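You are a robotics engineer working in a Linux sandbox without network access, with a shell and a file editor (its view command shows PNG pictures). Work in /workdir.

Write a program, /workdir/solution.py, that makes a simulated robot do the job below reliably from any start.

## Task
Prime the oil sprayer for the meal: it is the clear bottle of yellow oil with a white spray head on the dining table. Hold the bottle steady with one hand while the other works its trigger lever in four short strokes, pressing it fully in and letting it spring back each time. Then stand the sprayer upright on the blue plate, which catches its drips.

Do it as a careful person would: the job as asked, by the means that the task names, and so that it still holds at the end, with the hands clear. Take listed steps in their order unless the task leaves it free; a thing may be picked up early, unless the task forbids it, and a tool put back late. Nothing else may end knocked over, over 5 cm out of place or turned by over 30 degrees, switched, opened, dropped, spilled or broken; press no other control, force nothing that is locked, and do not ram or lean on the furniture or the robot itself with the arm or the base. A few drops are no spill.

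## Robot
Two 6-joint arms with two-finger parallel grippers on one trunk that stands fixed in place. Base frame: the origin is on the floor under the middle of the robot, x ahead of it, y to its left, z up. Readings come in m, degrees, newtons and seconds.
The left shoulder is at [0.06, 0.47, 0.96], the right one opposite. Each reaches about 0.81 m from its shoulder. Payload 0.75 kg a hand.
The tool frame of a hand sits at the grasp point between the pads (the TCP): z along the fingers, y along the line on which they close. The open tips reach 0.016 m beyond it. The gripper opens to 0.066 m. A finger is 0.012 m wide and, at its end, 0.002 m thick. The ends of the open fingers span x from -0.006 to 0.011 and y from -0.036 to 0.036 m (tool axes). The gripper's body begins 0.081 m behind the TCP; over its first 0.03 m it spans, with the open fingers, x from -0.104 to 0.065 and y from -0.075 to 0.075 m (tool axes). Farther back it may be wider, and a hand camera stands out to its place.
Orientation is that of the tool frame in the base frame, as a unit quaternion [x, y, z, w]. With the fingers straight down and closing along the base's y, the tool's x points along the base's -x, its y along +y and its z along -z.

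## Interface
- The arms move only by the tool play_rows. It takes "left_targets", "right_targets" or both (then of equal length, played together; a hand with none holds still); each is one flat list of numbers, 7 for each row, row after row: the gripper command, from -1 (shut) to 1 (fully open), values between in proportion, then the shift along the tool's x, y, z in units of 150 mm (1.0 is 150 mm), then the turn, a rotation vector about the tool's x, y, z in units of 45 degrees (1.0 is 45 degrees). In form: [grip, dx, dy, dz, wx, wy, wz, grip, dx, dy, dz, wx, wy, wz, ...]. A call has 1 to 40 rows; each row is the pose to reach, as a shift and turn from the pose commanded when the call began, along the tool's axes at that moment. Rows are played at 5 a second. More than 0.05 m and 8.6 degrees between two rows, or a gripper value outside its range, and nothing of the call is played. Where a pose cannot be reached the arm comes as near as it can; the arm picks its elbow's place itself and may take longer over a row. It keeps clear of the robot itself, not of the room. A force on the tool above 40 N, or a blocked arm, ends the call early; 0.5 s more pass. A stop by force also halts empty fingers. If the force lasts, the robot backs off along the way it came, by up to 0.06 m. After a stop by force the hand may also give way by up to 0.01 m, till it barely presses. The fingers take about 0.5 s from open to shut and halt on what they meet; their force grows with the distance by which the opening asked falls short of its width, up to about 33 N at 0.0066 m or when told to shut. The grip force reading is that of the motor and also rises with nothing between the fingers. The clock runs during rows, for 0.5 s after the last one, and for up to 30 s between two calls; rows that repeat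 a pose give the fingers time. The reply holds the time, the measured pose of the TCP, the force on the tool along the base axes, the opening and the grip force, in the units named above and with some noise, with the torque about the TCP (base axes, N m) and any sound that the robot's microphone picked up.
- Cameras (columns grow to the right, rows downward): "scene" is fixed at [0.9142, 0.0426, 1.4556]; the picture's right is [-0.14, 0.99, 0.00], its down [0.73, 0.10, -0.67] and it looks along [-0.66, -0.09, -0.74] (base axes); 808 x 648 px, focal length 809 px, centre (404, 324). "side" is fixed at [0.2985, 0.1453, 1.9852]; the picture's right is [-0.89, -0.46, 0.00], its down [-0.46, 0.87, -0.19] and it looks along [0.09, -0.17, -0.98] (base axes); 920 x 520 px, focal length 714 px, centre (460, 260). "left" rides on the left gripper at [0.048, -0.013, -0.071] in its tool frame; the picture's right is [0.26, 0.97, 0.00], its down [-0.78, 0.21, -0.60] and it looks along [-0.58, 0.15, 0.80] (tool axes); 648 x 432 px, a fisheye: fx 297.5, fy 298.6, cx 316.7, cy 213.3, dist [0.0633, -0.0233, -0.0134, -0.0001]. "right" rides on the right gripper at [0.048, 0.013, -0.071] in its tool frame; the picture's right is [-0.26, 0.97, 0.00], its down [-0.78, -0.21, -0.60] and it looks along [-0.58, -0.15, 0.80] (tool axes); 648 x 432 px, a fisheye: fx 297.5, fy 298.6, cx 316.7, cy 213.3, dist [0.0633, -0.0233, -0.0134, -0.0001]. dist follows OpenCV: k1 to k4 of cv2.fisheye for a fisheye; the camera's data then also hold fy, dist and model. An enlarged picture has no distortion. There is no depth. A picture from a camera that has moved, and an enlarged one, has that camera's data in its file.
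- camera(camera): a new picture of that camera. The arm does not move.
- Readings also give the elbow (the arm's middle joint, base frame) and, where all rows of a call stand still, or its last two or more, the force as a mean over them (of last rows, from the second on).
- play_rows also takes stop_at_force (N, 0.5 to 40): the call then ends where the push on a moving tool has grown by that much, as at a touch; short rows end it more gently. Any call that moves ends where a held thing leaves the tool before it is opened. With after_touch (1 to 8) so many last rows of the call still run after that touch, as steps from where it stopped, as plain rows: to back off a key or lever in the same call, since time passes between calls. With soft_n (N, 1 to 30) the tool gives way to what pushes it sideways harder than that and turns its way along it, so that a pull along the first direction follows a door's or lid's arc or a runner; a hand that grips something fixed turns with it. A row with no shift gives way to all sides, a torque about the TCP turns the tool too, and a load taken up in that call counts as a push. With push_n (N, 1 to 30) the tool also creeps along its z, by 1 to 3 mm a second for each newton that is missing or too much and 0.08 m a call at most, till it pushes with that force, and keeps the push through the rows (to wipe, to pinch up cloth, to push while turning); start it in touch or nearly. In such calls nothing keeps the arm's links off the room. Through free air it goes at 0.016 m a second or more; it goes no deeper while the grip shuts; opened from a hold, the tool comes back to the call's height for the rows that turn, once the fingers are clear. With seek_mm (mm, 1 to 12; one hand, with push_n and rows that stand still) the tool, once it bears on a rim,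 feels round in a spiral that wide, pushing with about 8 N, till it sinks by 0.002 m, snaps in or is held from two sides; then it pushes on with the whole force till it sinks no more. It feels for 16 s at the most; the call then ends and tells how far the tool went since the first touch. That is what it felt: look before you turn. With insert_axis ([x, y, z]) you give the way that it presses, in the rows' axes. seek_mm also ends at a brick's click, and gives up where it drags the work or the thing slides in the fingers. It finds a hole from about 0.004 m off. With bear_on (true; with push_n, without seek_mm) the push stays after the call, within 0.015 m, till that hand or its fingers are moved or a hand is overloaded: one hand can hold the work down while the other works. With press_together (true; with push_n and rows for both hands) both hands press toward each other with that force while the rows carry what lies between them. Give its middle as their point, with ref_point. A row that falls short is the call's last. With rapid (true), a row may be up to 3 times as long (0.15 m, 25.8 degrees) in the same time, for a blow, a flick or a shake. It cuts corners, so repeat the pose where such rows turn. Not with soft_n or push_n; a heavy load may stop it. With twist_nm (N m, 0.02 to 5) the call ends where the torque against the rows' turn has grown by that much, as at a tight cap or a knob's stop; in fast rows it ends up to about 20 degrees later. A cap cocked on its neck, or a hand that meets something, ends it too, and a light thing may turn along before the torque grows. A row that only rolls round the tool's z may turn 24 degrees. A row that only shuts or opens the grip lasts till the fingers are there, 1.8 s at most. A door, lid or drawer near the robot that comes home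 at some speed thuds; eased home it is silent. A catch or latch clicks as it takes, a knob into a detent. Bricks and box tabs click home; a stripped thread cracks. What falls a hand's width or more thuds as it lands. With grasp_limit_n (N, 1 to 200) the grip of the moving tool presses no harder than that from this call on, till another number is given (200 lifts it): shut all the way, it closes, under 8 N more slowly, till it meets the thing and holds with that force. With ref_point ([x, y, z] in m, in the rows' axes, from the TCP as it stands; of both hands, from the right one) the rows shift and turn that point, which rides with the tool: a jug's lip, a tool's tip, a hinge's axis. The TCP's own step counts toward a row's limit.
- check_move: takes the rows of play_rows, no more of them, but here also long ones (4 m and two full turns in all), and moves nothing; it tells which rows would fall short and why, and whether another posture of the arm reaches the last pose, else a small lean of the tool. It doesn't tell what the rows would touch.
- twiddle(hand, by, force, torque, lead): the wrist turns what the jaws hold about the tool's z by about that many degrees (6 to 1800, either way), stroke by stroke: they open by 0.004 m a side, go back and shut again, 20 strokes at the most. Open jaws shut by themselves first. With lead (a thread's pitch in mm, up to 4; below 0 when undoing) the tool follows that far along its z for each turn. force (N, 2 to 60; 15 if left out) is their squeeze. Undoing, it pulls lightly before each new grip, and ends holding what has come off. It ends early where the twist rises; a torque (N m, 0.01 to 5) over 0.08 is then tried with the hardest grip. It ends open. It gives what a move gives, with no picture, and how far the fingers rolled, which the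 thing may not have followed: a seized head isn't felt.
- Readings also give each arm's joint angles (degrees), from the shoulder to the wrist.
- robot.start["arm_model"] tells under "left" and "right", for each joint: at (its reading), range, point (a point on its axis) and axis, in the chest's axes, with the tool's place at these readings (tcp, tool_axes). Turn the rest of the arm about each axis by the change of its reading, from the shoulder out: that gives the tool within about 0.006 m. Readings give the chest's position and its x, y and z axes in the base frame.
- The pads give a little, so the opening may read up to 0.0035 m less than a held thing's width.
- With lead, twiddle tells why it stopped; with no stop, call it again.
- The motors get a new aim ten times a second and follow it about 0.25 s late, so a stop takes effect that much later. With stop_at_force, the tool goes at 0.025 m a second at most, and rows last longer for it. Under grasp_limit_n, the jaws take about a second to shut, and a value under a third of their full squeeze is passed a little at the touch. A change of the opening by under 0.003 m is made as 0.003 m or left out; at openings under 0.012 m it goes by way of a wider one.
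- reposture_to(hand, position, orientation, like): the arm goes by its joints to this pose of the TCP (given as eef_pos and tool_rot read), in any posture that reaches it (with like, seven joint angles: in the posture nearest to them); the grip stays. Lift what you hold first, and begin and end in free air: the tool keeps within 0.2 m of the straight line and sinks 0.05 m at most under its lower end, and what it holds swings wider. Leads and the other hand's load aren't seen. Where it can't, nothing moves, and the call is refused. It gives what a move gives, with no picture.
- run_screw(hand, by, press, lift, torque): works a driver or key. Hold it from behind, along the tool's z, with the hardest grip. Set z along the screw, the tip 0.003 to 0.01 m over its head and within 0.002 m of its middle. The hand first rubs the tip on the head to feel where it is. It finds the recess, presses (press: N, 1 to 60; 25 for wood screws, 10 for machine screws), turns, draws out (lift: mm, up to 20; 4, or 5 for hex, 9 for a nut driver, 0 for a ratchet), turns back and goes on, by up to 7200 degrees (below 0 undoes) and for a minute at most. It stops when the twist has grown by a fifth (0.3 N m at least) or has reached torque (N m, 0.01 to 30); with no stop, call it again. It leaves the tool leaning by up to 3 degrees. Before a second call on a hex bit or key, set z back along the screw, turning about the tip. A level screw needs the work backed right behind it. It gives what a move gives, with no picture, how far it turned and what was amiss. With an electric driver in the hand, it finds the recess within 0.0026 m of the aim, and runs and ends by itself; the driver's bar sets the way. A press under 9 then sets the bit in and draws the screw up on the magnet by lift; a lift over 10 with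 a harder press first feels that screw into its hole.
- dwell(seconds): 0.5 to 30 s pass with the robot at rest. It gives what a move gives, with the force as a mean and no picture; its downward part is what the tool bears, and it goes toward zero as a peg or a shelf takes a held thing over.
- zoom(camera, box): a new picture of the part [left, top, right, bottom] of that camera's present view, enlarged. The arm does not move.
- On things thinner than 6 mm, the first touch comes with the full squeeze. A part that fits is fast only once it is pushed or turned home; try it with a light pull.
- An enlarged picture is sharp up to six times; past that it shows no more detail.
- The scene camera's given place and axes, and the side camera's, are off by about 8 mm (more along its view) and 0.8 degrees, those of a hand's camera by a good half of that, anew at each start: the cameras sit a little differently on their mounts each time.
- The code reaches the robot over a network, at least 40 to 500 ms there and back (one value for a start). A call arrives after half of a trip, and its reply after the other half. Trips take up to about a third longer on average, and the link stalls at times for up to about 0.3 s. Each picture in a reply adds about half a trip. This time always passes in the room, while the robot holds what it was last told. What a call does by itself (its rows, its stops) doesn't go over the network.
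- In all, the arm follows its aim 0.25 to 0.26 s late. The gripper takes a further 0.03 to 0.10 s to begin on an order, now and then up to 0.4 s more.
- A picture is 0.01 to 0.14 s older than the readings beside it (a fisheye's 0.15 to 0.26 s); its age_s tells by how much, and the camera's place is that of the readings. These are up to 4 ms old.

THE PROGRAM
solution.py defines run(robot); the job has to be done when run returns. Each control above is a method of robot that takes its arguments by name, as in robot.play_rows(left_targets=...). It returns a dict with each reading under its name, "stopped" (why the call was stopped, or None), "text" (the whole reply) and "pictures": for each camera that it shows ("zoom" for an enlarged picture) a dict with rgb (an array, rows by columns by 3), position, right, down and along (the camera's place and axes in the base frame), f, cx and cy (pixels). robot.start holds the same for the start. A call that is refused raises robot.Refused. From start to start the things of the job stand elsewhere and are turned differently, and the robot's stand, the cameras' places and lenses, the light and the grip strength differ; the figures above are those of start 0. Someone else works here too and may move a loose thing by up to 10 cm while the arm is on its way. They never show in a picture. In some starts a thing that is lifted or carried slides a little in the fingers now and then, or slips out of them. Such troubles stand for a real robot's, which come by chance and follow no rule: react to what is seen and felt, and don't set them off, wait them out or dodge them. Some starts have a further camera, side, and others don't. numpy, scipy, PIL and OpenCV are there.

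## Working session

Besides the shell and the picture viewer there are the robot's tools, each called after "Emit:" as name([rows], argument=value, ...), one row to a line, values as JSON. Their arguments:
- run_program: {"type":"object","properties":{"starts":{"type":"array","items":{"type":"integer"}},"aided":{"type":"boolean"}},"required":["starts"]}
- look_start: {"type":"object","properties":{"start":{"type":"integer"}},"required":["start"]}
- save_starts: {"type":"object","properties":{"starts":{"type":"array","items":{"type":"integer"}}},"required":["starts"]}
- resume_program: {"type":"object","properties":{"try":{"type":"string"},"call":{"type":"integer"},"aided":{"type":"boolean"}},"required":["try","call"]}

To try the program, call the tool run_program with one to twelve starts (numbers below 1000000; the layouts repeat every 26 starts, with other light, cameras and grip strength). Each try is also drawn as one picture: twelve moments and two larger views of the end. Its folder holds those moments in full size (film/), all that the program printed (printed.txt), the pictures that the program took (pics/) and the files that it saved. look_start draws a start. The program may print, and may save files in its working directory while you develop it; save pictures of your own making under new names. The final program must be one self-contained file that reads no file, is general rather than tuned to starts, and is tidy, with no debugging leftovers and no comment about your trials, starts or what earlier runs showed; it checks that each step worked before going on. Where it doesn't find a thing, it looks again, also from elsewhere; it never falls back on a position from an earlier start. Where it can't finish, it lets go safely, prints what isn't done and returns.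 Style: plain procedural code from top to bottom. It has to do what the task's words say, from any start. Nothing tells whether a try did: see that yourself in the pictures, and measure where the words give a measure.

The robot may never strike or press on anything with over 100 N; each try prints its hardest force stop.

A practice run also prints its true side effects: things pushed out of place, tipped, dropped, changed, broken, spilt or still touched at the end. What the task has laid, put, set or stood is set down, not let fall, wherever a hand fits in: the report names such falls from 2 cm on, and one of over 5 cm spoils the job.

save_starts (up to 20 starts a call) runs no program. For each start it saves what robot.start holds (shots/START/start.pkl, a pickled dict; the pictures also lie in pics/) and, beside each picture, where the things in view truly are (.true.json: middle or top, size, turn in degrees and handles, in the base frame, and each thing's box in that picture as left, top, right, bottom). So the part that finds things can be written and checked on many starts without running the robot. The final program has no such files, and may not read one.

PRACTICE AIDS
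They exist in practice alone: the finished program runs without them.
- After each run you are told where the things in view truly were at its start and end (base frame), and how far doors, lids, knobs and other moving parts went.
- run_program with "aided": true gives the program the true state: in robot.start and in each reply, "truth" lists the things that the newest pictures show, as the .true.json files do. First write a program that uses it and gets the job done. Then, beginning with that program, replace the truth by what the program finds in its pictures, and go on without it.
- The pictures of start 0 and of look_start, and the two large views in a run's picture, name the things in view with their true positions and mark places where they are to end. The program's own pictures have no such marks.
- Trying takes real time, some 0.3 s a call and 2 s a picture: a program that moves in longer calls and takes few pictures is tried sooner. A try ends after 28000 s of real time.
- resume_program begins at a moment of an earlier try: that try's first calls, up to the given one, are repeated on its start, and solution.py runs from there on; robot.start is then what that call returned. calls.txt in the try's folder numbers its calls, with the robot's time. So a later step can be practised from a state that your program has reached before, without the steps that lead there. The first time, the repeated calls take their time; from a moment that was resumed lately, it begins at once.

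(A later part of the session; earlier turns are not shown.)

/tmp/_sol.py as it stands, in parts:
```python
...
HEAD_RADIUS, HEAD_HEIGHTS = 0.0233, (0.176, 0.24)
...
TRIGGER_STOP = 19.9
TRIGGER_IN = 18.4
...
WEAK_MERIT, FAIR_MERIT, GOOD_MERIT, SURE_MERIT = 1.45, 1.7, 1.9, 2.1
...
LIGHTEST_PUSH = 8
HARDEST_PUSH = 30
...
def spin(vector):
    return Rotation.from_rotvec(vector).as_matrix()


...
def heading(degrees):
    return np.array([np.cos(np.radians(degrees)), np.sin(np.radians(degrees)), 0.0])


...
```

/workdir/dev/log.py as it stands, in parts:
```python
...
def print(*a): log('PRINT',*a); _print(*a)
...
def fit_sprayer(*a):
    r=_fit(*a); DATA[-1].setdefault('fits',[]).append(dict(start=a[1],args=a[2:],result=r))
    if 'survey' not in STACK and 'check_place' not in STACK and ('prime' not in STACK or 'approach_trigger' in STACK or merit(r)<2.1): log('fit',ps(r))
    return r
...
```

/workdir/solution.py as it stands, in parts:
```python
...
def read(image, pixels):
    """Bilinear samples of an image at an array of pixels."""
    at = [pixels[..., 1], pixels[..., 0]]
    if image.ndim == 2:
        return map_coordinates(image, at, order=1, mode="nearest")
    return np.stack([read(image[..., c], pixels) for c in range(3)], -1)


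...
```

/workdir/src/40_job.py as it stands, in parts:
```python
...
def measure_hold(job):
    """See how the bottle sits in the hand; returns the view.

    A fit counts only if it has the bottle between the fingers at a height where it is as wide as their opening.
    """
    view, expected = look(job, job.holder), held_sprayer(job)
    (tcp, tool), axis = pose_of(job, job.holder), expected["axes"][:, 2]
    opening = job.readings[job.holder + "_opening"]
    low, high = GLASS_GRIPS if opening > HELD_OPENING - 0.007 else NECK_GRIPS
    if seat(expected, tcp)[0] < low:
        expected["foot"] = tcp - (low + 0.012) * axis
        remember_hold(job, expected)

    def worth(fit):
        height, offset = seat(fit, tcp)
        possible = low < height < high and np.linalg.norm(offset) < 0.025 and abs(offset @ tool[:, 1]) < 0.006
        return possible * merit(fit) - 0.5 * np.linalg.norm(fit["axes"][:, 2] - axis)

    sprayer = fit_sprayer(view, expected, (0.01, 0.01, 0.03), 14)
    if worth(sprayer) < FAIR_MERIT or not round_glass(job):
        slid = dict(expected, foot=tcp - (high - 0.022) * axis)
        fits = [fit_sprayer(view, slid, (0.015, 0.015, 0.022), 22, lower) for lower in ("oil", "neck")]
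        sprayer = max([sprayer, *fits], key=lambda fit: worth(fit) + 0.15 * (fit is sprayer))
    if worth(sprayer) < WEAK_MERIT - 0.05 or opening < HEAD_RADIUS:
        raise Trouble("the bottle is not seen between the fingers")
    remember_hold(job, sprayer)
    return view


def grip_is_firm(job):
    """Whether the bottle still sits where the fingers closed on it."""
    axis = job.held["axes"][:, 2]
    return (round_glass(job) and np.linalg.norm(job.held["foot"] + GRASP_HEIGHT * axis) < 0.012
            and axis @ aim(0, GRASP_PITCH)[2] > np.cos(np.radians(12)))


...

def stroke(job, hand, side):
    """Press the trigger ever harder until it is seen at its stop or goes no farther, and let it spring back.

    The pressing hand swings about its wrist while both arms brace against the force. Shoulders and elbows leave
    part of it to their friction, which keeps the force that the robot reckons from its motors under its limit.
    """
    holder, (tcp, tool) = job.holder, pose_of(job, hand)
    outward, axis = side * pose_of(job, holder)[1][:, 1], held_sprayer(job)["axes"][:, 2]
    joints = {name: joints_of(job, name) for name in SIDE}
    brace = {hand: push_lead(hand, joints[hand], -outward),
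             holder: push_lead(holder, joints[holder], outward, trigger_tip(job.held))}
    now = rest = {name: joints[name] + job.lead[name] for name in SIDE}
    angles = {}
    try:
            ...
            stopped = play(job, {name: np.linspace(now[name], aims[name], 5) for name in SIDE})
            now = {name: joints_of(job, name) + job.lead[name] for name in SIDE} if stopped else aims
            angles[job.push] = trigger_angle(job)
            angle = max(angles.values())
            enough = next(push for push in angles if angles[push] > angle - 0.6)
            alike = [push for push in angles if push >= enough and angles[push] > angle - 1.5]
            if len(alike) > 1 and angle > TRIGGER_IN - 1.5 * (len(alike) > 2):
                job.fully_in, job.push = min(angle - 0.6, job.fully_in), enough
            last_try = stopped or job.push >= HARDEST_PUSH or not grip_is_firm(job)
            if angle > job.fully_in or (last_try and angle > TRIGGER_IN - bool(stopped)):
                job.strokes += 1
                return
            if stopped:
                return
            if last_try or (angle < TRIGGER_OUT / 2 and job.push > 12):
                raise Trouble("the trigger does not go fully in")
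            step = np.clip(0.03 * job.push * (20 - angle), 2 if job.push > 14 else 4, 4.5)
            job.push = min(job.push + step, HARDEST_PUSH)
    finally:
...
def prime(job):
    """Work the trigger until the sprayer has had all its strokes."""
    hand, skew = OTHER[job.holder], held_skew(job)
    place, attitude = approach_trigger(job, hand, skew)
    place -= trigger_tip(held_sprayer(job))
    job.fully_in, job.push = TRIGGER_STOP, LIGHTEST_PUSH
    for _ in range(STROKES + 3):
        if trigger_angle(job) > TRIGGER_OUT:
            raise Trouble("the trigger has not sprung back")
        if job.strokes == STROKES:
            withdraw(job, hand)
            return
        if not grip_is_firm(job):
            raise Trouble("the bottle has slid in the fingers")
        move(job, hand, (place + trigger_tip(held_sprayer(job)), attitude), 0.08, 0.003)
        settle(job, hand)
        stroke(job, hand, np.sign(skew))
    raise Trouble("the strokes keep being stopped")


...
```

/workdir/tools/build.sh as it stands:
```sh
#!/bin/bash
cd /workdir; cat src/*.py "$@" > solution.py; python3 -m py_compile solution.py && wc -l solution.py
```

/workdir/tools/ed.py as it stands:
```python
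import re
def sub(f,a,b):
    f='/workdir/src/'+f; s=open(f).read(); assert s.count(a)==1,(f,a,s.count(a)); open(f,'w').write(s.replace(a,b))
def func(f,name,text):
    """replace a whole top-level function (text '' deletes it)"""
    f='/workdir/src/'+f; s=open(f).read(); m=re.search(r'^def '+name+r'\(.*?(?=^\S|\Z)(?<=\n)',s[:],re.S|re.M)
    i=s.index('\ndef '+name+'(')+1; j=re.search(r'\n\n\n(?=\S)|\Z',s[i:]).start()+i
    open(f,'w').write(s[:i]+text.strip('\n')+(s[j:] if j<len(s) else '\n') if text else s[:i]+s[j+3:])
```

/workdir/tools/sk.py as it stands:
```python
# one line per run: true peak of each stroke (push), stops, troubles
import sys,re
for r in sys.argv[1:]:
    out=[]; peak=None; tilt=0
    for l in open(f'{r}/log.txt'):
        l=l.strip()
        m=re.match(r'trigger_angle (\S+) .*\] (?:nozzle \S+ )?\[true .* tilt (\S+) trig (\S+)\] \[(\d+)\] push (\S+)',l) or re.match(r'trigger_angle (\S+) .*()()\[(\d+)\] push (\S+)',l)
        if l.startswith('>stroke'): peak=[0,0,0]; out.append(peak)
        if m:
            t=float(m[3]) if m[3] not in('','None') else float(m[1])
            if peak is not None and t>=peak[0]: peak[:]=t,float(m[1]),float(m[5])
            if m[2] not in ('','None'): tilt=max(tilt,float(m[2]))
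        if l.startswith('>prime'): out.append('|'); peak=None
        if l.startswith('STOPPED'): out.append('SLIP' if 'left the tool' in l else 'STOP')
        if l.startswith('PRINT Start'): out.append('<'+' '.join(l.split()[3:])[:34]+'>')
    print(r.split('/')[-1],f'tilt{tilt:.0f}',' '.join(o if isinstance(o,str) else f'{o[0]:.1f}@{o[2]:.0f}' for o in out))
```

```bash
cd /workdir; cat > /tmp/e.py <<'EOF'
import sys; sys.path.insert(0,'tools')
from ed import *
sub('40_job.py','''def stroke(job, hand, side):
    """Press the trigger ever harder until it is seen at its stop or goes no farther, and let it spring back.

    The pressing hand swings about its wrist while both arms brace against the force. Shoulders and elbows leave
    part of it to their friction, which keeps the force that the robot reckons from its motors under its limit.
    """''','''def stroke(job, hand, side, proven):
    """Press the trigger ever harder until it is seen at its stop or goes no farther, and let it spring back.

    The pressing hand swings about its wrist while both arms brace against the force. Shoulders and elbows leave
    part of it to their friction, which keeps the force that the robot reckons from its motors under its limit.
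    A stop by that force comes at the end of the swing and eases the hand off before the picture is taken,
    so a stopped stroke counts if its push has proven enough in this hold.
    """''')
sub('40_job.py','''            last_try = stopped or job.push >= HARDEST_PUSH or not grip_is_firm(job)
            if angle > job.fully_in or (last_try and angle > TRIGGER_IN - bool(stopped)):
''','''            firm = grip_is_firm(job)
            last_try = stopped or job.push >= HARDEST_PUSH or not firm
            if angle > job.fully_in or (last_try and angle > TRIGGER_IN - bool(stopped)) or (stopped and proven and firm):
''')
sub('40_job.py','''    job.fully_in, job.push = TRIGGER_STOP, LIGHTEST_PUSH
''','''    job.fully_in, job.push, earlier = TRIGGER_STOP, LIGHTEST_PUSH, job.strokes
''')
sub('40_job.py','stroke(job, hand, np.sign(skew))','stroke(job, hand, np.sign(skew), job.strokes > earlier)')
sub('40_job.py','''    if worth(sprayer) < WEAK_MERIT - 0.05 or opening < HEAD_RADIUS:
''','''    if worth(sprayer) < WEAK_MERIT:
        tippings = [spin(np.radians(angle) * tool[:, 1]) for angle in (-26, 26)]
        tipped = [dict(expected, foot=tcp + tipping @ (expected["foot"] - tcp), axes=tipping @ expected["axes"])
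                  for tipping in tippings]
        sprayer = max([sprayer] + [fit_sprayer(view, guess, 0.03, 16) for guess in tipped], key=worth)
    if worth(sprayer) < WEAK_MERIT - 0.05 or opening < HEAD_RADIUS:
''')
EOF
python3 /tmp/e.py; cat dev/log.py; ls dev
```

```text
# ======== dev logging
import pickle, time as _time, traceback
np.set_printoptions(suppress=True,linewidth=200)
LOG=open('log.txt','w'); DATA=[]; TRUTH={}; STACK=[]
_print=print
def log(*a): LOG.write('  '*len(STACK)+' '.join(map(str,a))+'\n'); LOG.flush()
def print(*a): log('PRINT',*a); _print(*a)
def tr():
    o=TRUTH.get('oil sprayer')
    if not o: return ''
    a=np.radians(o['yaw']); return f"[true ({o['centre'][0]+0.004*np.cos(a):.3f},{o['centre'][1]+0.004*np.sin(a):.3f},{o['foot_top_z'][0]:.3f}) nz {wrap(o['yaw']+180):.0f} tilt {o.get('tilt')} trig {TRUTH.get('oil sprayer trigger',{}).get('now')}]"
_call=call; NCALL=[0]
def call(job,name,**k):
    r=_call(job,name,**k); NCALL[0]+=1
    TRUTH.update({t['name']:t for t in r.get('truth',[])})
    if r.get('stopped'): log('STOPPED',name,r['stopped'],'|',r.get('text','')[:300])
    if name=='camera':
        pic=dict(r['pictures'][k['camera']]); cv2.imwrite(f'd{len(DATA):03d}.png',pic.pop('rgb')[:,:,::-1],[cv2.IMWRITE_PNG_COMPRESSION,1]); log(f'pic {len(DATA)}',k['camera']) if 0 else None
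        DATA.append(dict(n=NCALL[0],tag='/'.join(STACK),cam=k['camera'],pic=pic,readings={a:b for a,b in job.readings.items() if a not in('pictures','arm_model')},truth=dict(TRUTH),held=getattr(job,'held',None),holder=getattr(job,'holder',None),gains=job.gains,mounts=job.mounts))
    else:
        t=r.get('text','')
        for l in t.split('\n'):
            if 'out of reach' in l: log('REACH',l)
        if 'sound' in t.lower() or 'microphone' in t.lower(): log('SOUND',[l for l in t.split('\n') if 'sound' in l.lower() or 'microphone' in l.lower()])
    return r
def _wrap(name,after=None):
    f=globals()[name]
    def g(*a,**k):
        log(f'>{name} #{NCALL[0]}',*[np.round(x,3) if isinstance(x,(np.ndarray,float)) else x for x in a if isinstance(x,(str,int,float,np.ndarray,np.integer))]); STACK.append(name)
        try: r=f(*a,**k)
        except Trouble as e: raise
        finally: STACK.pop()
        if after: log(f'<{name}',after(r,*a))
        return r
    globals()[name]=g
def _after(name,after):
    f=globals()[name]
    def g(*a,**k):
        r=f(*a,**k); log(name,after(r,*a,**k)); return r
    globals()[name]=g
def ps(p): return f'[{len(DATA)-1}] None' if p is None else f"[{len(DATA)-1}] foot {np.round(p['foot'],4)} lean {np.round(np.degrees(p['axes'][:2,2]),1)} nz {azimuth(p['axes'][:,0]):.1f} q {([round(float(v),2) for v in p.get('quality',{}).values()])}"
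def hs(job,h): return f"{h[0]} {np.round(job.readings[h+'_eef_pos'],3)} F{np.round(job.readings[h+'_force']).astype(int)} o{job.readings[h+'_opening']}"
def inh(job): 
    a=job.held['axes']; return f"grip point in tool {np.round((job.held['foot']+GRASP_HEIGHT*a[:,2])*1e3,1)} axis {np.round(np.degrees(a[:,2]),1)} nozzle {np.degrees(np.arctan2(a[1,0],a[2,0])):.1f}"
_after('drive',lambda r,job,h,g,*a,**k:f"{hs(job,h)} err {np.round(-pose_error(job,h,g)[0]*1e3,1)} {np.round(-np.degrees(pose_error(job,h,g)[1]),1)} t{job.readings['t']} {tr()}")
_after('travel',lambda r,job,h,g,*a:f"{hs(job,h)} err {np.round(-pose_error(job,h,forward(h,g))[0]*1e3,1)} q{job.readings[h+'_joint angles']} t{job.readings['t']}")
_after('set_grip',lambda r,job,h,g:f"{hs(job,h)} {tr()}")
_after('search_sprayer',lambda r,*a:ps(r))
_fit=fit_sprayer
def fit_sprayer(*a):
    r=_fit(*a); DATA[-1].setdefault('fits',[]).append(dict(start=a[1],args=a[2:],result=r))
    if 'survey' not in STACK and 'check_place' not in STACK and ('prime' not in STACK or 'approach_trigger' in STACK or merit(r)<2.1): log('fit',ps(r))
    return r
_after('search_plate',lambda r,*a:f"{None if r is None else np.round(r,3)} 0.99 true {TRUTH.get('side plate',{}).get('centre')}")
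_after('plan_grasp',lambda r,*a:str(r).replace('np.float64','').replace('np.int64',''))
_after('trigger_angle',lambda r,job:f"{r} {inh(job)} {tr()} [{len(DATA)-1}] push {job.push:.1f} F {[np.round(np.linalg.norm(job.readings[h+'_force'])) .item() for h in SIDE]} o{job.readings[job.holder+'_opening']} ")
_mh=measure_hold
def measure_hold(job):
    r=_mh(job)
    if 'prime' not in STACK: log('hold',inh(job),f"z{held_foot(job)[2]:.3f}",tr())
    return r
_dr=drive; JOINTS=[]
def drive(job,h,g,*a,**k):
    q0=joints_of(job,h); trim=job.trim[h].copy(); r=_dr(job,h,g,*a,**k)
    JOINTS.append(dict(hand=h,q0=q0,goal=inverse(h,*g),q=joints_of(job,h),trim=trim,holder=job.holder==h,tag='/'.join(STACK)))
    return r

_wrap('survey',lambda s,job:'None' if not s else f"foot {np.round(s.foot,3)} nz {s.nozzle} plate {np.round(s.plate,3)} obst {len(s.obstacles)} {tr()}")
_wrap('grasp',lambda r,job,*a:f"{inh(job)} shift {np.round(job.shift,3)} {tr()}")
_wrap('approach_trigger',lambda r,*a:np.round(r[0],4))
for n in ('carry','prime','set_down','straighten','withdraw','stroke','release','unhook','stand'): _wrap(n)
_run=run
def run(robot):
    TRUTH.update({t['name']:t for t in robot.start.get('truth',[])}); t0=_time.process_time()
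    try: _run(robot)
    except Exception as e: log(traceback.format_exc()); _print('EXC',repr(e)[:200])
    log('END calls',NCALL[0],'cpu',round(_time.process_time()-t0,1),tr())
    pickle.dump(DATA,open('data.pkl','wb')); pickle.dump(JOINTS,open('joints.pkl','wb'))
_wrap('draw_in')
_wrap('check_place',lambda r,job:f"{r:.3f} believed {np.round((held_foot(job)-job.scene.plate)[:2]*1e3)} {tr()} plate {TRUTH.get('side plate',{}).get('centre')}")
_after('sight_held',lambda r,job:[(np.round(a,2),np.round(b[:2]*1e3)) for a,b in r])
_ss=spare_shoulder
def spare_shoulder(job,h,g):
    r=_ss(job,h,g)
    if overburdened(job,h): log('burden',round(burden(h,pose_of(job,h)),3),'eased',round(wrap(azimuth(r[1][:,2])-azimuth(g[1][:,2])),1),'shoulder',joints_of(job,h)[1].round(1),'->',inverse(h,*r)[1].round(1))
    return r
_after('has_moved',lambda r,job:r)
_after('sight_trigger',lambda r,*a:ps(r))
_wrap('rise',lambda r,*a:tr())
collect.py
lean.py
log.py
near.py
slide.py
strokes.py
tip.py
x1.py
x2.py
x3.py
x4.py
x5.py
x6.py
x7.py
x8.py
x9.py
```

```bash
cd /workdir; cat > dev/moved.py <<'EOF'

# ======== fake a moved thing: the first survey is off as if the thing had been moved after it
ATTEMPTS = 8
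_sv=survey; _once=[]
def survey(job):
    s=_sv(job)
    if s and not _once:
        _once.append(1)
        rng=np.random.default_rng(int(abs(job.robot.start['left_eef_pos'][0])*1e5))
        which=rng.integers(2)
        for _ in range(100):
            d=rng.uniform(0.05,0.1)*heading(rng.uniform(0,360))
            f,p=(s.foot+d,s.plate) if which else (s.foot,s.plate+d)
            if np.linalg.norm(f-p)>0.15 and min(f[0],p[0])>0.33 and max(f[0],p[0])<0.62: break
        s.foot,s.plate=f,p; s.home=f
        print('FAKE', 'sprayer' if which else 'plate', np.round(d,3))
    return s
EOF
bash tools/build.sh dev/log.py dev/moved.py; cp -r src bak/src_run060
```

```text
1674 solution.py
```

Emit:
run_program(starts=[275,276,277,278,279,280,281,282], aided=true)

```text
start 275: the program ran to its end; ended at 576 s after 357 calls; force stops 0; side effects: none; picture: runs/060_start275/film.png
truly, at the start (base frame, m): oil sprayer middle [0.543, -0.187, 0.87], turned 145.0 degrees; oil sprayer trigger middle [0.574, -0.209, 0.943], turned to -0.0 degrees (shut 0.0, open 20.0); side plate middle [0.56, 0.07, 0.761], turned 90.0 degrees
truly, at the end (base frame, m): oil sprayer middle [0.559, 0.062, 0.875], turned 14.0 degrees; oil sprayer trigger middle [0.523, 0.053, 0.948], turned to -0.0 degrees (shut 0.0, open 20.0); side plate middle [0.56, 0.07, 0.761], turned 90.0 degrees
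truly, parts that move: oil sprayer trigger turns from 0 (shut) to 20 (open) degrees: -0 at the start, -0 to 20 on the way, -0 at the end
FAKE plate [-0.041  0.065  0.   ]
The sprayer is primed and stands on the blue plate.

start 276: the program ran to its end; ended at 305 s after 177 calls; force stops 0; side effects: none; picture: runs/060_start276/film.png
truly, at the start (base frame, m): oil sprayer middle [0.341, -0.148, 0.87], turned -23.0 degrees; oil sprayer trigger middle [0.307, -0.134, 0.943], turned to -0.0 degrees (shut 0.0, open 20.0); side plate middle [0.52, -0.055, 0.761], turned 132.0 degrees; mug middle [0.322, -0.418, 0.798], turned -155.0 degrees
truly, at the end (base frame, m): oil sprayer middle [0.521, -0.061, 0.875], turned -3.0 degrees; oil sprayer trigger middle [0.484, -0.059, 0.948], turned to -0.0 degrees (shut 0.0, open 20.0); side plate middle [0.52, -0.055, 0.761], turned 132.0 degrees; mug middle [0.322, -0.418, 0.798], turned -155.0 degrees
truly, parts that move: oil sprayer trigger turns from 0 (shut) to 20 (open) degrees: -0 at the start, -0 to 20 on the way, -0 at the end
FAKE plate [ 0.045 -0.051  0.   ]
The sprayer is primed and stands on the blue plate.

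start 277: the program ran to its end; ended at 438 s after 247 calls; force stops 0; side effects: none; picture: runs/060_start277/film.png
truly, at the start (base frame, m): oil sprayer middle [0.526, -0.168, 0.87], turned 101.0 degrees; oil sprayer trigger middle [0.533, -0.205, 0.943], turned to -0.0 degrees (shut 0.0, open 20.0); side plate middle [0.525, 0.064, 0.761], turned 0.0 degrees
truly, at the end (base frame, m): oil sprayer middle [0.528, 0.052, 0.875], turned 11.0 degrees; oil sprayer trigger middle [0.491, 0.045, 0.948], turned to -0.0 degrees (shut 0.0, open 20.0); side plate middle [0.525, 0.064, 0.761], turned 0.0 degrees
truly, parts that move: oil sprayer trigger turns from 0 (shut) to 20 (open) degrees: -0 at the start, -0 to 20 on the way, -0 at the end
FAKE plate [-0.053 -0.034  0.   ]
Starting again: the free hand does not find the trigger
The sprayer is primed and stands on the blue plate.

start 278: the program ran to its end; ended at 437 s after 263 calls; force stops 0; side effects: none; picture: runs/060_start278/film.png
truly, at the start (base frame, m): oil sprayer middle [0.468, -0.111, 0.87], turned -94.0 degrees; oil sprayer trigger middle [0.471, -0.074, 0.943], turned to -0.0 degrees (shut 0.0, open 20.0); side plate middle [0.48, 0.164, 0.761], turned -179.0 degrees
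truly, at the end (base frame, m): oil sprayer middle [0.484, 0.162, 0.875], turned 12.0 degrees; oil sprayer trigger middle [0.447, 0.154, 0.948], turned to -0.0 degrees (shut 0.0, open 20.0); side plate middle [0.48, 0.164, 0.761], turned -179.0 degrees
truly, parts that move: oil sprayer trigger turns from 0 (shut) to 20 (open) degrees: -0 at the start, -0 to 20 on the way, -0 at the end
FAKE plate [-0.049 -0.065  0.   ]
Starting again: the holding hand does not reach the place where the bottle has to go
Starting again: a move of the left hand was stopped: stopped in row 6 (left hand): the held thing left the tool; the commanded pose is now the measured one
Starting again: a move of the left hand was stopped: stopped in row 5 (left hand): the held thing left the tool; the commanded pose is now the measured one
The sprayer is primed and stands on the blue plate.

start 279: the program ran to its end; ended at 470 s after 226 calls; force stops 0; side effects: none; picture: runs/060_start279/film.png
truly, at the start (base frame, m): oil sprayer middle [0.34, -0.162, 0.87], turned -117.0 degrees; oil sprayer trigger middle [0.356, -0.128, 0.943], turned to -0.0 degrees (shut 0.0, open 20.0); side plate middle [0.552, -0.028, 0.761], turned 45.0 degrees; mug middle [0.322, -0.418, 0.798], turned -155.0 degrees; tea jug middle [0.653, -0.378, 0.807], turned -115.0 degrees
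truly, at the end (base frame, m): oil sprayer middle [0.549, -0.03, 0.875], turned -25.0 degrees; oil sprayer trigger middle [0.515, -0.014, 0.948], turned to -0.0 degrees (shut 0.0, open 20.0); side plate middle [0.552, -0.028, 0.761], turned 45.0 degrees; mug middle [0.322, -0.418, 0.798], turned -155.0 degrees; tea jug middle [0.653, -0.378, 0.807], turned -115.0 degrees
truly, parts that move: oil sprayer trigger turns from 0 (shut) to 20 (open) degrees: -0 at the start, -0 to 20 on the way, -0 at the end
FAKE plate [-0.027 -0.044  0.   ]
Starting again: the bottle has slid in the fingers
The sprayer is primed and stands on the blue plate.

start 280: the program ran to its end; ended at 332 s after 197 calls; force stops 0; side effects: none; picture: runs/060_start280/film.png
truly, at the start (base frame, m): oil sprayer middle [0.366, -0.145, 0.87], turned 93.0 degrees; oil sprayer trigger middle [0.367, -0.182, 0.943], turned to -0.0 degrees (shut 0.0, open 20.0); side plate middle [0.552, -0.028, 0.761], turned 45.0 degrees; mug middle [0.322, -0.418, 0.798], turned -155.0 degrees; tea jug middle [0.653, -0.378, 0.807], turned -115.0 degrees
truly, at the end (base frame, m): oil sprayer middle [0.549, -0.04, 0.875], turned -18.0 degrees; oil sprayer trigger middle [0.514, -0.028, 0.948], turned to -0.0 degrees (shut 0.0, open 20.0); side plate middle [0.552, -0.028, 0.761], turned 45.0 degrees; mug middle [0.322, -0.418, 0.798], turned -155.0 degrees
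truly, parts that move: oil sprayer trigger turns from 0 (shut) to 20 (open) degrees: -0 at the start, -0 to 20 on the way, -0 at the end
FAKE plate [-0.034  0.041  0.   ]
The sprayer is primed and stands on the blue plate.

start 281: the program ran to its end; ended at 290 s after 178 calls; force stops 0; side effects: none; picture: runs/060_start281/film.png
truly, at the start (base frame, m): oil sprayer middle [0.675, -0.129, 0.87], turned -8.0 degrees; oil sprayer trigger middle [0.638, -0.125, 0.943], turned to -0.0 degrees (shut 0.0, open 20.0); side plate middle [0.508, -0.008, 0.761], turned 6.0 degrees
truly, at the end (base frame, m): oil sprayer middle [0.507, -0.001, 0.875], turned -7.0 degrees; oil sprayer trigger middle [0.47, 0.003, 0.948], turned to -0.0 degrees (shut 0.0, open 20.0); side plate middle [0.508, -0.008, 0.761], turned 6.0 degrees
truly, parts that move: oil sprayer trigger turns from 0 (shut) to 20 (open) degrees: -0 at the start, -0 to 20 on the way, -0 at the end
FAKE plate [-0.035 -0.067  0.   ]
The sprayer is primed and stands on the blue plate.

start 282: the program ran to its end; ended at 336 s after 184 calls; force stops 0; side effects: none; picture: runs/060_start282/film.png
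truly, at the start (base frame, m): oil sprayer middle [0.517, -0.038, 0.87], turned -87.0 degrees; oil sprayer trigger middle [0.515, 0.0, 0.943], turned to -0.0 degrees (shut 0.0, open 20.0); side plate middle [0.488, 0.249, 0.761], turned 93.0 degrees
truly, at the end (base frame, m): oil sprayer middle [0.493, 0.246, 0.875], turned 14.0 degrees; oil sprayer trigger middle [0.456, 0.237, 0.948], turned to -0.0 degrees (shut 0.0, open 20.0); side plate middle [0.488, 0.249, 0.761], turned 93.0 degrees
truly, parts that move: oil sprayer trigger turns from 0 (shut) to 20 (open) degrees: -0 at the start, -0 to 20 on the way, -0 at the end
FAKE plate [0.084 0.052 0.   ]
The sprayer is primed and stands on the blue plate.
```

```bash
cd /workdir; python3 tools/sk.py runs/060_*; sed -i 's/which=rng.integers(2)/which=1/' dev/moved.py; bash tools/build.sh dev/log.py dev/moved.py
```

```text
060_start275 tilt4 | 20.0@22 20.0@22 20.0@22 20.0@22
060_start276 tilt8 | 20.0@12 20.0@12 20.0@12 20.0@12
060_start277 tilt5 | <the free hand does not find the tr> | 20.0@16 20.0@16 20.0@16 20.0@16
060_start278 tilt7 | 20.0@16 20.0@16 20.0@16 20.0@16 <the holding hand does not reach th> SLIP <a move of the left hand was stoppe> SLIP <a move of the left hand was stoppe>
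060_start279 tilt8 <the bottle has slid in the fingers> | 20.0@18 20.0@18 20.0@18 20.0@18
060_start280 tilt8 | 20.0@12 20.0@12 20.0@12 20.0@12
060_start281 tilt2 | 20.0@16 20.0@16 20.0@16 20.0@16
060_start282 tilt4 | 20.0@16 20.0@12 20.0@12 20.0@12
1674 solution.py
```

Emit:
run_program(starts=[283,284,285,286,287,288,289,290], aided=true)

```text
start 283: the program ran to its end; ended at 343 s after 181 calls; force stops 0; side effects: none; picture: runs/061_start283/film.png
truly, at the start (base frame, m): oil sprayer middle [0.318, -0.196, 0.87], turned -109.0 degrees; oil sprayer trigger middle [0.33, -0.16, 0.943], turned to -0.0 degrees (shut 0.0, open 20.0); side plate middle [0.526, 0.006, 0.761], turned -47.0 degrees; mug middle [0.323, -0.418, 0.798], turned -155.0 degrees; tea jug middle [0.653, -0.378, 0.807], turned -115.0 degrees; dinner plate middle [0.481, -0.58, 0.761], turned 45.0 degrees
truly, at the end (base frame, m): oil sprayer middle [0.533, 0.01, 0.875], turned -10.0 degrees; oil sprayer trigger middle [0.496, 0.016, 0.948], turned to -0.0 degrees (shut 0.0, open 20.0); side plate middle [0.526, 0.006, 0.761], turned -47.0 degrees; mug middle [0.323, -0.418, 0.798], turned -155.0 degrees
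truly, parts that move: oil sprayer trigger turns from 0 (shut) to 20 (open) degrees: -0 at the start, -0 to 20 on the way, -0 at the end
FAKE sprayer [0.066 0.053 0.   ]
Starting again: the sprayer has been moved
The sprayer is primed and stands on the blue plate.

start 284: the program ran to its end; ended at 266 s after 166 calls; force stops 0; side effects: none; picture: runs/061_start284/film.png
truly, at the start (base frame, m): oil sprayer middle [0.519, -0.131, 0.87], turned -95.0 degrees; oil sprayer trigger middle [0.523, -0.094, 0.943], turned to -0.0 degrees (shut 0.0, open 20.0); side plate middle [0.51, 0.07, 0.761], turned 90.0 degrees
truly, at the end (base frame, m): oil sprayer middle [0.505, 0.072, 0.875], turned -18.0 degrees; oil sprayer trigger middle [0.47, 0.083, 0.948], turned to -0.0 degrees (shut 0.0, open 20.0); side plate middle [0.51, 0.07, 0.761], turned 90.0 degrees
truly, parts that move: oil sprayer trigger turns from 0 (shut) to 20 (open) degrees: -0 at the start, -0 to 20 on the way, -0 at the end
FAKE sprayer [-0.023 -0.092  0.   ]
Starting again: the sprayer has been moved
Starting again: the bottle has slid in the fingers
The sprayer is primed and stands on the blue plate.

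start 285: the program ran to its end; ended at 323 s after 191 calls; force stops 0; side effects: none; picture: runs/061_start285/film.png
truly, at the start (base frame, m): oil sprayer middle [0.515, -0.05, 0.87], turned -32.0 degrees; oil sprayer trigger middle [0.483, -0.03, 0.943], turned to -0.0 degrees (shut 0.0, open 20.0); side plate middle [0.51, 0.12, 0.761], turned 90.0 degrees
truly, at the end (base frame, m): oil sprayer middle [0.512, 0.111, 0.875], turned -5.0 degrees; oil sprayer trigger middle [0.474, 0.114, 0.948], turned to -0.0 degrees (shut 0.0, open 20.0); side plate middle [0.51, 0.12, 0.761], turned 90.0 degrees
truly, parts that move: oil sprayer trigger turns from 0 (shut) to 20 (open) degrees: -0 at the start, -0 to 20 on the way, -0 at the end
FAKE sprayer [-0.057  0.021  0.   ]
Starting again: the sprayer has been moved
The sprayer is primed and stands on the blue plate.

start 286: the program ran to its end; ended at 229 s after 132 calls; force stops 0; side effects: none; picture: runs/061_start286/film.png
truly, at the start (base frame, m): oil sprayer middle [0.487, -0.123, 0.87], turned -35.0 degrees; oil sprayer trigger middle [0.456, -0.101, 0.943], turned to -0.0 degrees (shut 0.0, open 20.0); side plate middle [0.51, 0.07, 0.761], turned 90.0 degrees
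truly, at the end (base frame, m): oil sprayer middle [0.511, 0.064, 0.875], turned -22.0 degrees; oil sprayer trigger middle [0.476, 0.078, 0.948], turned to -0.0 degrees (shut 0.0, open 20.0); side plate middle [0.51, 0.07, 0.761], turned 90.0 degrees
truly, parts that move: oil sprayer trigger turns from 0 (shut) to 20 (open) degrees: -0 at the start, -0 to 20 on the way, -0 at the end
FAKE sprayer [-0.072  0.037  0.   ]
Starting again: the sprayer has been moved
The sprayer is primed and stands on the blue plate.

start 287: the program ran to its end; ended at 573 s after 351 calls; force stops 0; side effects: none; picture: runs/061_start287/film.png
truly, at the start (base frame, m): oil sprayer middle [0.343, -0.22, 0.87], turned 175.0 degrees; oil sprayer trigger middle [0.38, -0.224, 0.943], turned to -0.0 degrees (shut 0.0, open 20.0); side plate middle [0.544, 0.019, 0.761], turned 130.0 degrees; mug middle [0.323, -0.418, 0.798], turned -155.0 degrees; tea jug middle [0.653, -0.378, 0.807], turned -115.0 degrees; dinner plate middle [0.481, -0.58, 0.761], turned 45.0 degrees
truly, at the end (base frame, m): oil sprayer middle [0.532, 0.009, 0.875], turned -10.0 degrees; oil sprayer trigger middle [0.496, 0.016, 0.948], turned to -0.0 degrees (shut 0.0, open 20.0); side plate middle [0.544, 0.019, 0.761], turned 130.0 degrees; mug middle [0.323, -0.418, 0.798], turned -155.0 degrees
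truly, parts that move: oil sprayer trigger turns from 0 (shut) to 20 (open) degrees: -0 at the start, -0 to 20 on the way, -0 at the end
FAKE sprayer [ 0.067 -0.074  0.   ]
Starting again: the sprayer has been moved
Starting again: a move of the right hand was stopped: stopped in row 10 (right hand): the held thing left the tool; the commanded pose is now the measured one
Starting again: a move of the right hand was stopped: stopped in row 7 (right hand): the held thing left the tool; the commanded pose is now the measured one
The sprayer is primed and stands on the blue plate.

start 288: the program ran to its end; ended at 249 s after 135 calls; force stops 0; side effects: none; picture: runs/061_start288/film.png
truly, at the start (base frame, m): oil sprayer middle [0.59, -0.208, 0.87], turned 71.0 degrees; oil sprayer trigger middle [0.578, -0.243, 0.943], turned to -0.0 degrees (shut 0.0, open 20.0); side plate middle [0.509, 0.045, 0.761], turned -89.0 degrees
truly, at the end (base frame, m): oil sprayer middle [0.519, 0.05, 0.875], turned 168.0 degrees; oil sprayer trigger middle [0.555, 0.042, 0.948], turned to -0.0 degrees (shut 0.0, open 20.0); side plate middle [0.509, 0.045, 0.761], turned -89.0 degrees
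truly, parts that move: oil sprayer trigger turns from 0 (shut) to 20 (open) degrees: -0 at the start, -0 to 20 on the way, -0 at the end
FAKE sprayer [-0.083  0.047  0.   ]
Starting again: the sprayer has been moved
The sprayer is primed and stands on the blue plate.

start 289: the program ran to its end; ended at 232 s after 145 calls; force stops 0; side effects: none; picture: runs/061_start289/film.png
truly, at the start (base frame, m): oil sprayer middle [0.635, -0.182, 0.87], turned -91.0 degrees; oil sprayer trigger middle [0.636, -0.145, 0.943], turned to -0.0 degrees (shut 0.0, open 20.0); side plate middle [0.494, 0.074, 0.761], turned -5.0 degrees
truly, at the end (base frame, m): oil sprayer middle [0.483, 0.075, 0.875], turned 1.0 degrees; oil sprayer trigger middle [0.445, 0.075, 0.948], turned to -0.0 degrees (shut 0.0, open 20.0); side plate middle [0.494, 0.074, 0.761], turned -5.0 degrees; mug middle [0.624, -0.317, 0.798], turned -110.0 degrees
truly, parts that move: oil sprayer trigger turns from 0 (shut) to 20 (open) degrees: -0 at the start, -0 to 20 on the way, -0 at the end
FAKE sprayer [-0.045 -0.022  0.   ]
Starting again: the sprayer has been moved
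The sprayer is primed and stands on the blue plate.

start 290: the program ran to its end; ended at 221 s after 131 calls; force stops 0; side effects: none; picture: runs/061_start290/film.png
truly, at the start (base frame, m): oil sprayer middle [0.536, -0.122, 0.87], turned -62.0 degrees; oil sprayer trigger middle [0.519, -0.089, 0.943], turned to -0.0 degrees (shut 0.0, open 20.0); side plate middle [0.51, 0.07, 0.761], turned 90.0 degrees; mug middle [0.624, -0.367, 0.798], turned -110.0 degrees
truly, at the end (base frame, m): oil sprayer middle [0.505, 0.067, 0.875], turned -36.0 degrees; oil sprayer trigger middle [0.475, 0.089, 0.948], turned to -0.0 degrees (shut 0.0, open 20.0); side plate middle [0.51, 0.07, 0.761], turned 90.0 degrees
truly, parts that move: oil sprayer trigger turns from 0 (shut) to 20 (open) degrees: -0 at the start, -0 to 20 on the way, -0 at the end
FAKE sprayer [-0.075  0.004  0.   ]
Starting again: the sprayer has been moved
The sprayer is primed and stands on the blue plate.
```

```bash
cd /workdir; python3 tools/sk.py runs/061_*; bash tools/build.sh; cat > tools/unused.py <<'EOF'
import ast,collections,re
src=open('/workdir/solution.py').read(); t=ast.parse(src)
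loads=collections.Counter(n.id for n in ast.walk(t) if isinstance(n,ast.Name) and isinstance(n.ctx,ast.Load))
for n in t.body:
    names=[]
    if isinstance(n,(ast.FunctionDef,ast.ClassDef)): names=[n.name]
    elif isinstance(n,ast.Assign): names=[x.id for tg in n.targets for x in ast.walk(tg) if isinstance(x,ast.Name)]
    elif isinstance(n,(ast.Import,ast.ImportFrom)): names=[a.asname or a.name for a in n.names]
    for m in names:
        if not loads[m]: print('unused global',m)
tops={n.name for n in t.body if isinstance(n,ast.FunctionDef)}
for f in ast.walk(t):
    if isinstance(f,ast.FunctionDef):
        l={n.id for n in ast.walk(f) if isinstance(n,ast.Name) and isinstance(n.ctx,ast.Load)}
        s={n.id for n in ast.walk(f) if isinstance(n,ast.Name) and isinstance(n.ctx,ast.Store)}|{a.arg for a in f.args.args}
        if s-l-{'_'}: print(f.name,'unused',s-l-{'_'})
        if s&tops: print(f.name,'shadows',s&tops)
st={n.attr for n in ast.walk(t) if isinstance(n,ast.Attribute) and isinstance(n.ctx,ast.Store)}|{k.arg for c in ast.walk(t) if isinstance(c,ast.Call) and getattr(c.func,'id','')=='SimpleNamespace' for k in c.keywords}
ld={n.attr for n in ast.walk(t) if isinstance(n,ast.Attribute) and isinstance(n.ctx,ast.Load)}
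print('attrs never read',st-ld)
print('long lines',[(i+1,len(l)) for i,l in enumerate(src.split('\n')) if len(l)>120])
print('blank runs',[src[:m.start()].count('\n') for m in re.finditer(r'\n{4,}',src)])
for k in set(re.findall(r'"([a-z_ ]+)":',src)):
    if len(re.findall('"'+k+'"',src))<2: print('key once',k)
EOF
python3 tools/unused.py; grep -n 'quality' solution.py; grep -n '\*\*options\|options' solution.py
```

```text
061_start283 tilt4 <the sprayer has been moved> | 20.0@16 20.0@12 20.0@12 20.0@12
061_start284 tilt5 <the sprayer has been moved> <the bottle has slid in the fingers> | 20.0@16 20.0@16 20.0@16 20.0@16
061_start285 tilt5 <the sprayer has been moved> | 20.0@18 20.0@16 20.0@16 20.0@18
061_start286 tilt8 <the sprayer has been moved> | 20.0@8 20.0@12 20.0@12 20.0@12
061_start287 tilt8 <the sprayer has been moved> SLIP <a move of the right hand was stopp> SLIP <a move of the right hand was stopp> | 20.0@24 20.0@22 20.0@22 20.0@22
061_start288 tilt9 <the sprayer has been moved> | 20.0@20 20.0@18 20.0@18 20.0@18
061_start289 tilt8 <the sprayer has been moved> | 20.0@18 20.0@18 20.0@18 20.0@18
061_start290 tilt3 <the sprayer has been moved> | 20.0@20 20.0@20 20.0@20 20.0@20
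1566 solution.py
unused global run
cylinder shadows {'rise'}
outline shadows {'forward'}
backed_off shadows {'rise'}
plan_grasp shadows {'grasp'}
attrs never read {'cost'}
long lines [(420, 122), (458, 126), (475, 123), (606, 121), (607, 123), (883, 123), (905, 123), (934, 122), (944, 127), (1169, 122), (1170, 125), (1262, 121), (1418, 121), (1479, 122)]
blank runs []
312:    values, quality = snap(view, lambda v: [("fingers", "lab", points, outward)],
317:    return {"eye": eye - values[:3] @ twist, "axes": axes @ twist, "quality": quality["fingers"]}
394:    values, quality = snap(view, outlines, place, np.zeros(7), np.zeros(7),
396:    return dict(posed(values), quality=quality)
454:    return sum(pose["quality"].values())
477:        fit["quality"]["match"] = pose_scores(view, fit["foot"][None], fit["axes"].T[2:], 2.0, lower)[0]
535:    return merit(pose) > SURE_MERIT and pose["quality"].get("oil", 0) > 0.35
1402:    if sprayer["quality"].get("trigger", 0) < 0.3:
725:def play(job, aims, **options):
733:    stopped = call(job, "play_rows", **targets, **options)["stopped"]
741:def drive(job, hand, goal, speed, **options):
756:    return play(job, {hand: aims + [aims[-1]] * 3 + [aims[-1] - slack]}, **options)
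925:    options = []
934:            options += [(value, hand, grasp, foot, direction, True) for grasp, value in zip(DIRECTIONS, total[0, nozzle])]
944:            options += [(total[i, k], hand, DIRECTIONS[i], spot, DIRECTIONS[k], False) for i, k in np.argwhere(total < np.inf)]
945:    for cost, hand, grasp, foot, direction, final in sorted(options, key=lambda option: option[0]):
```

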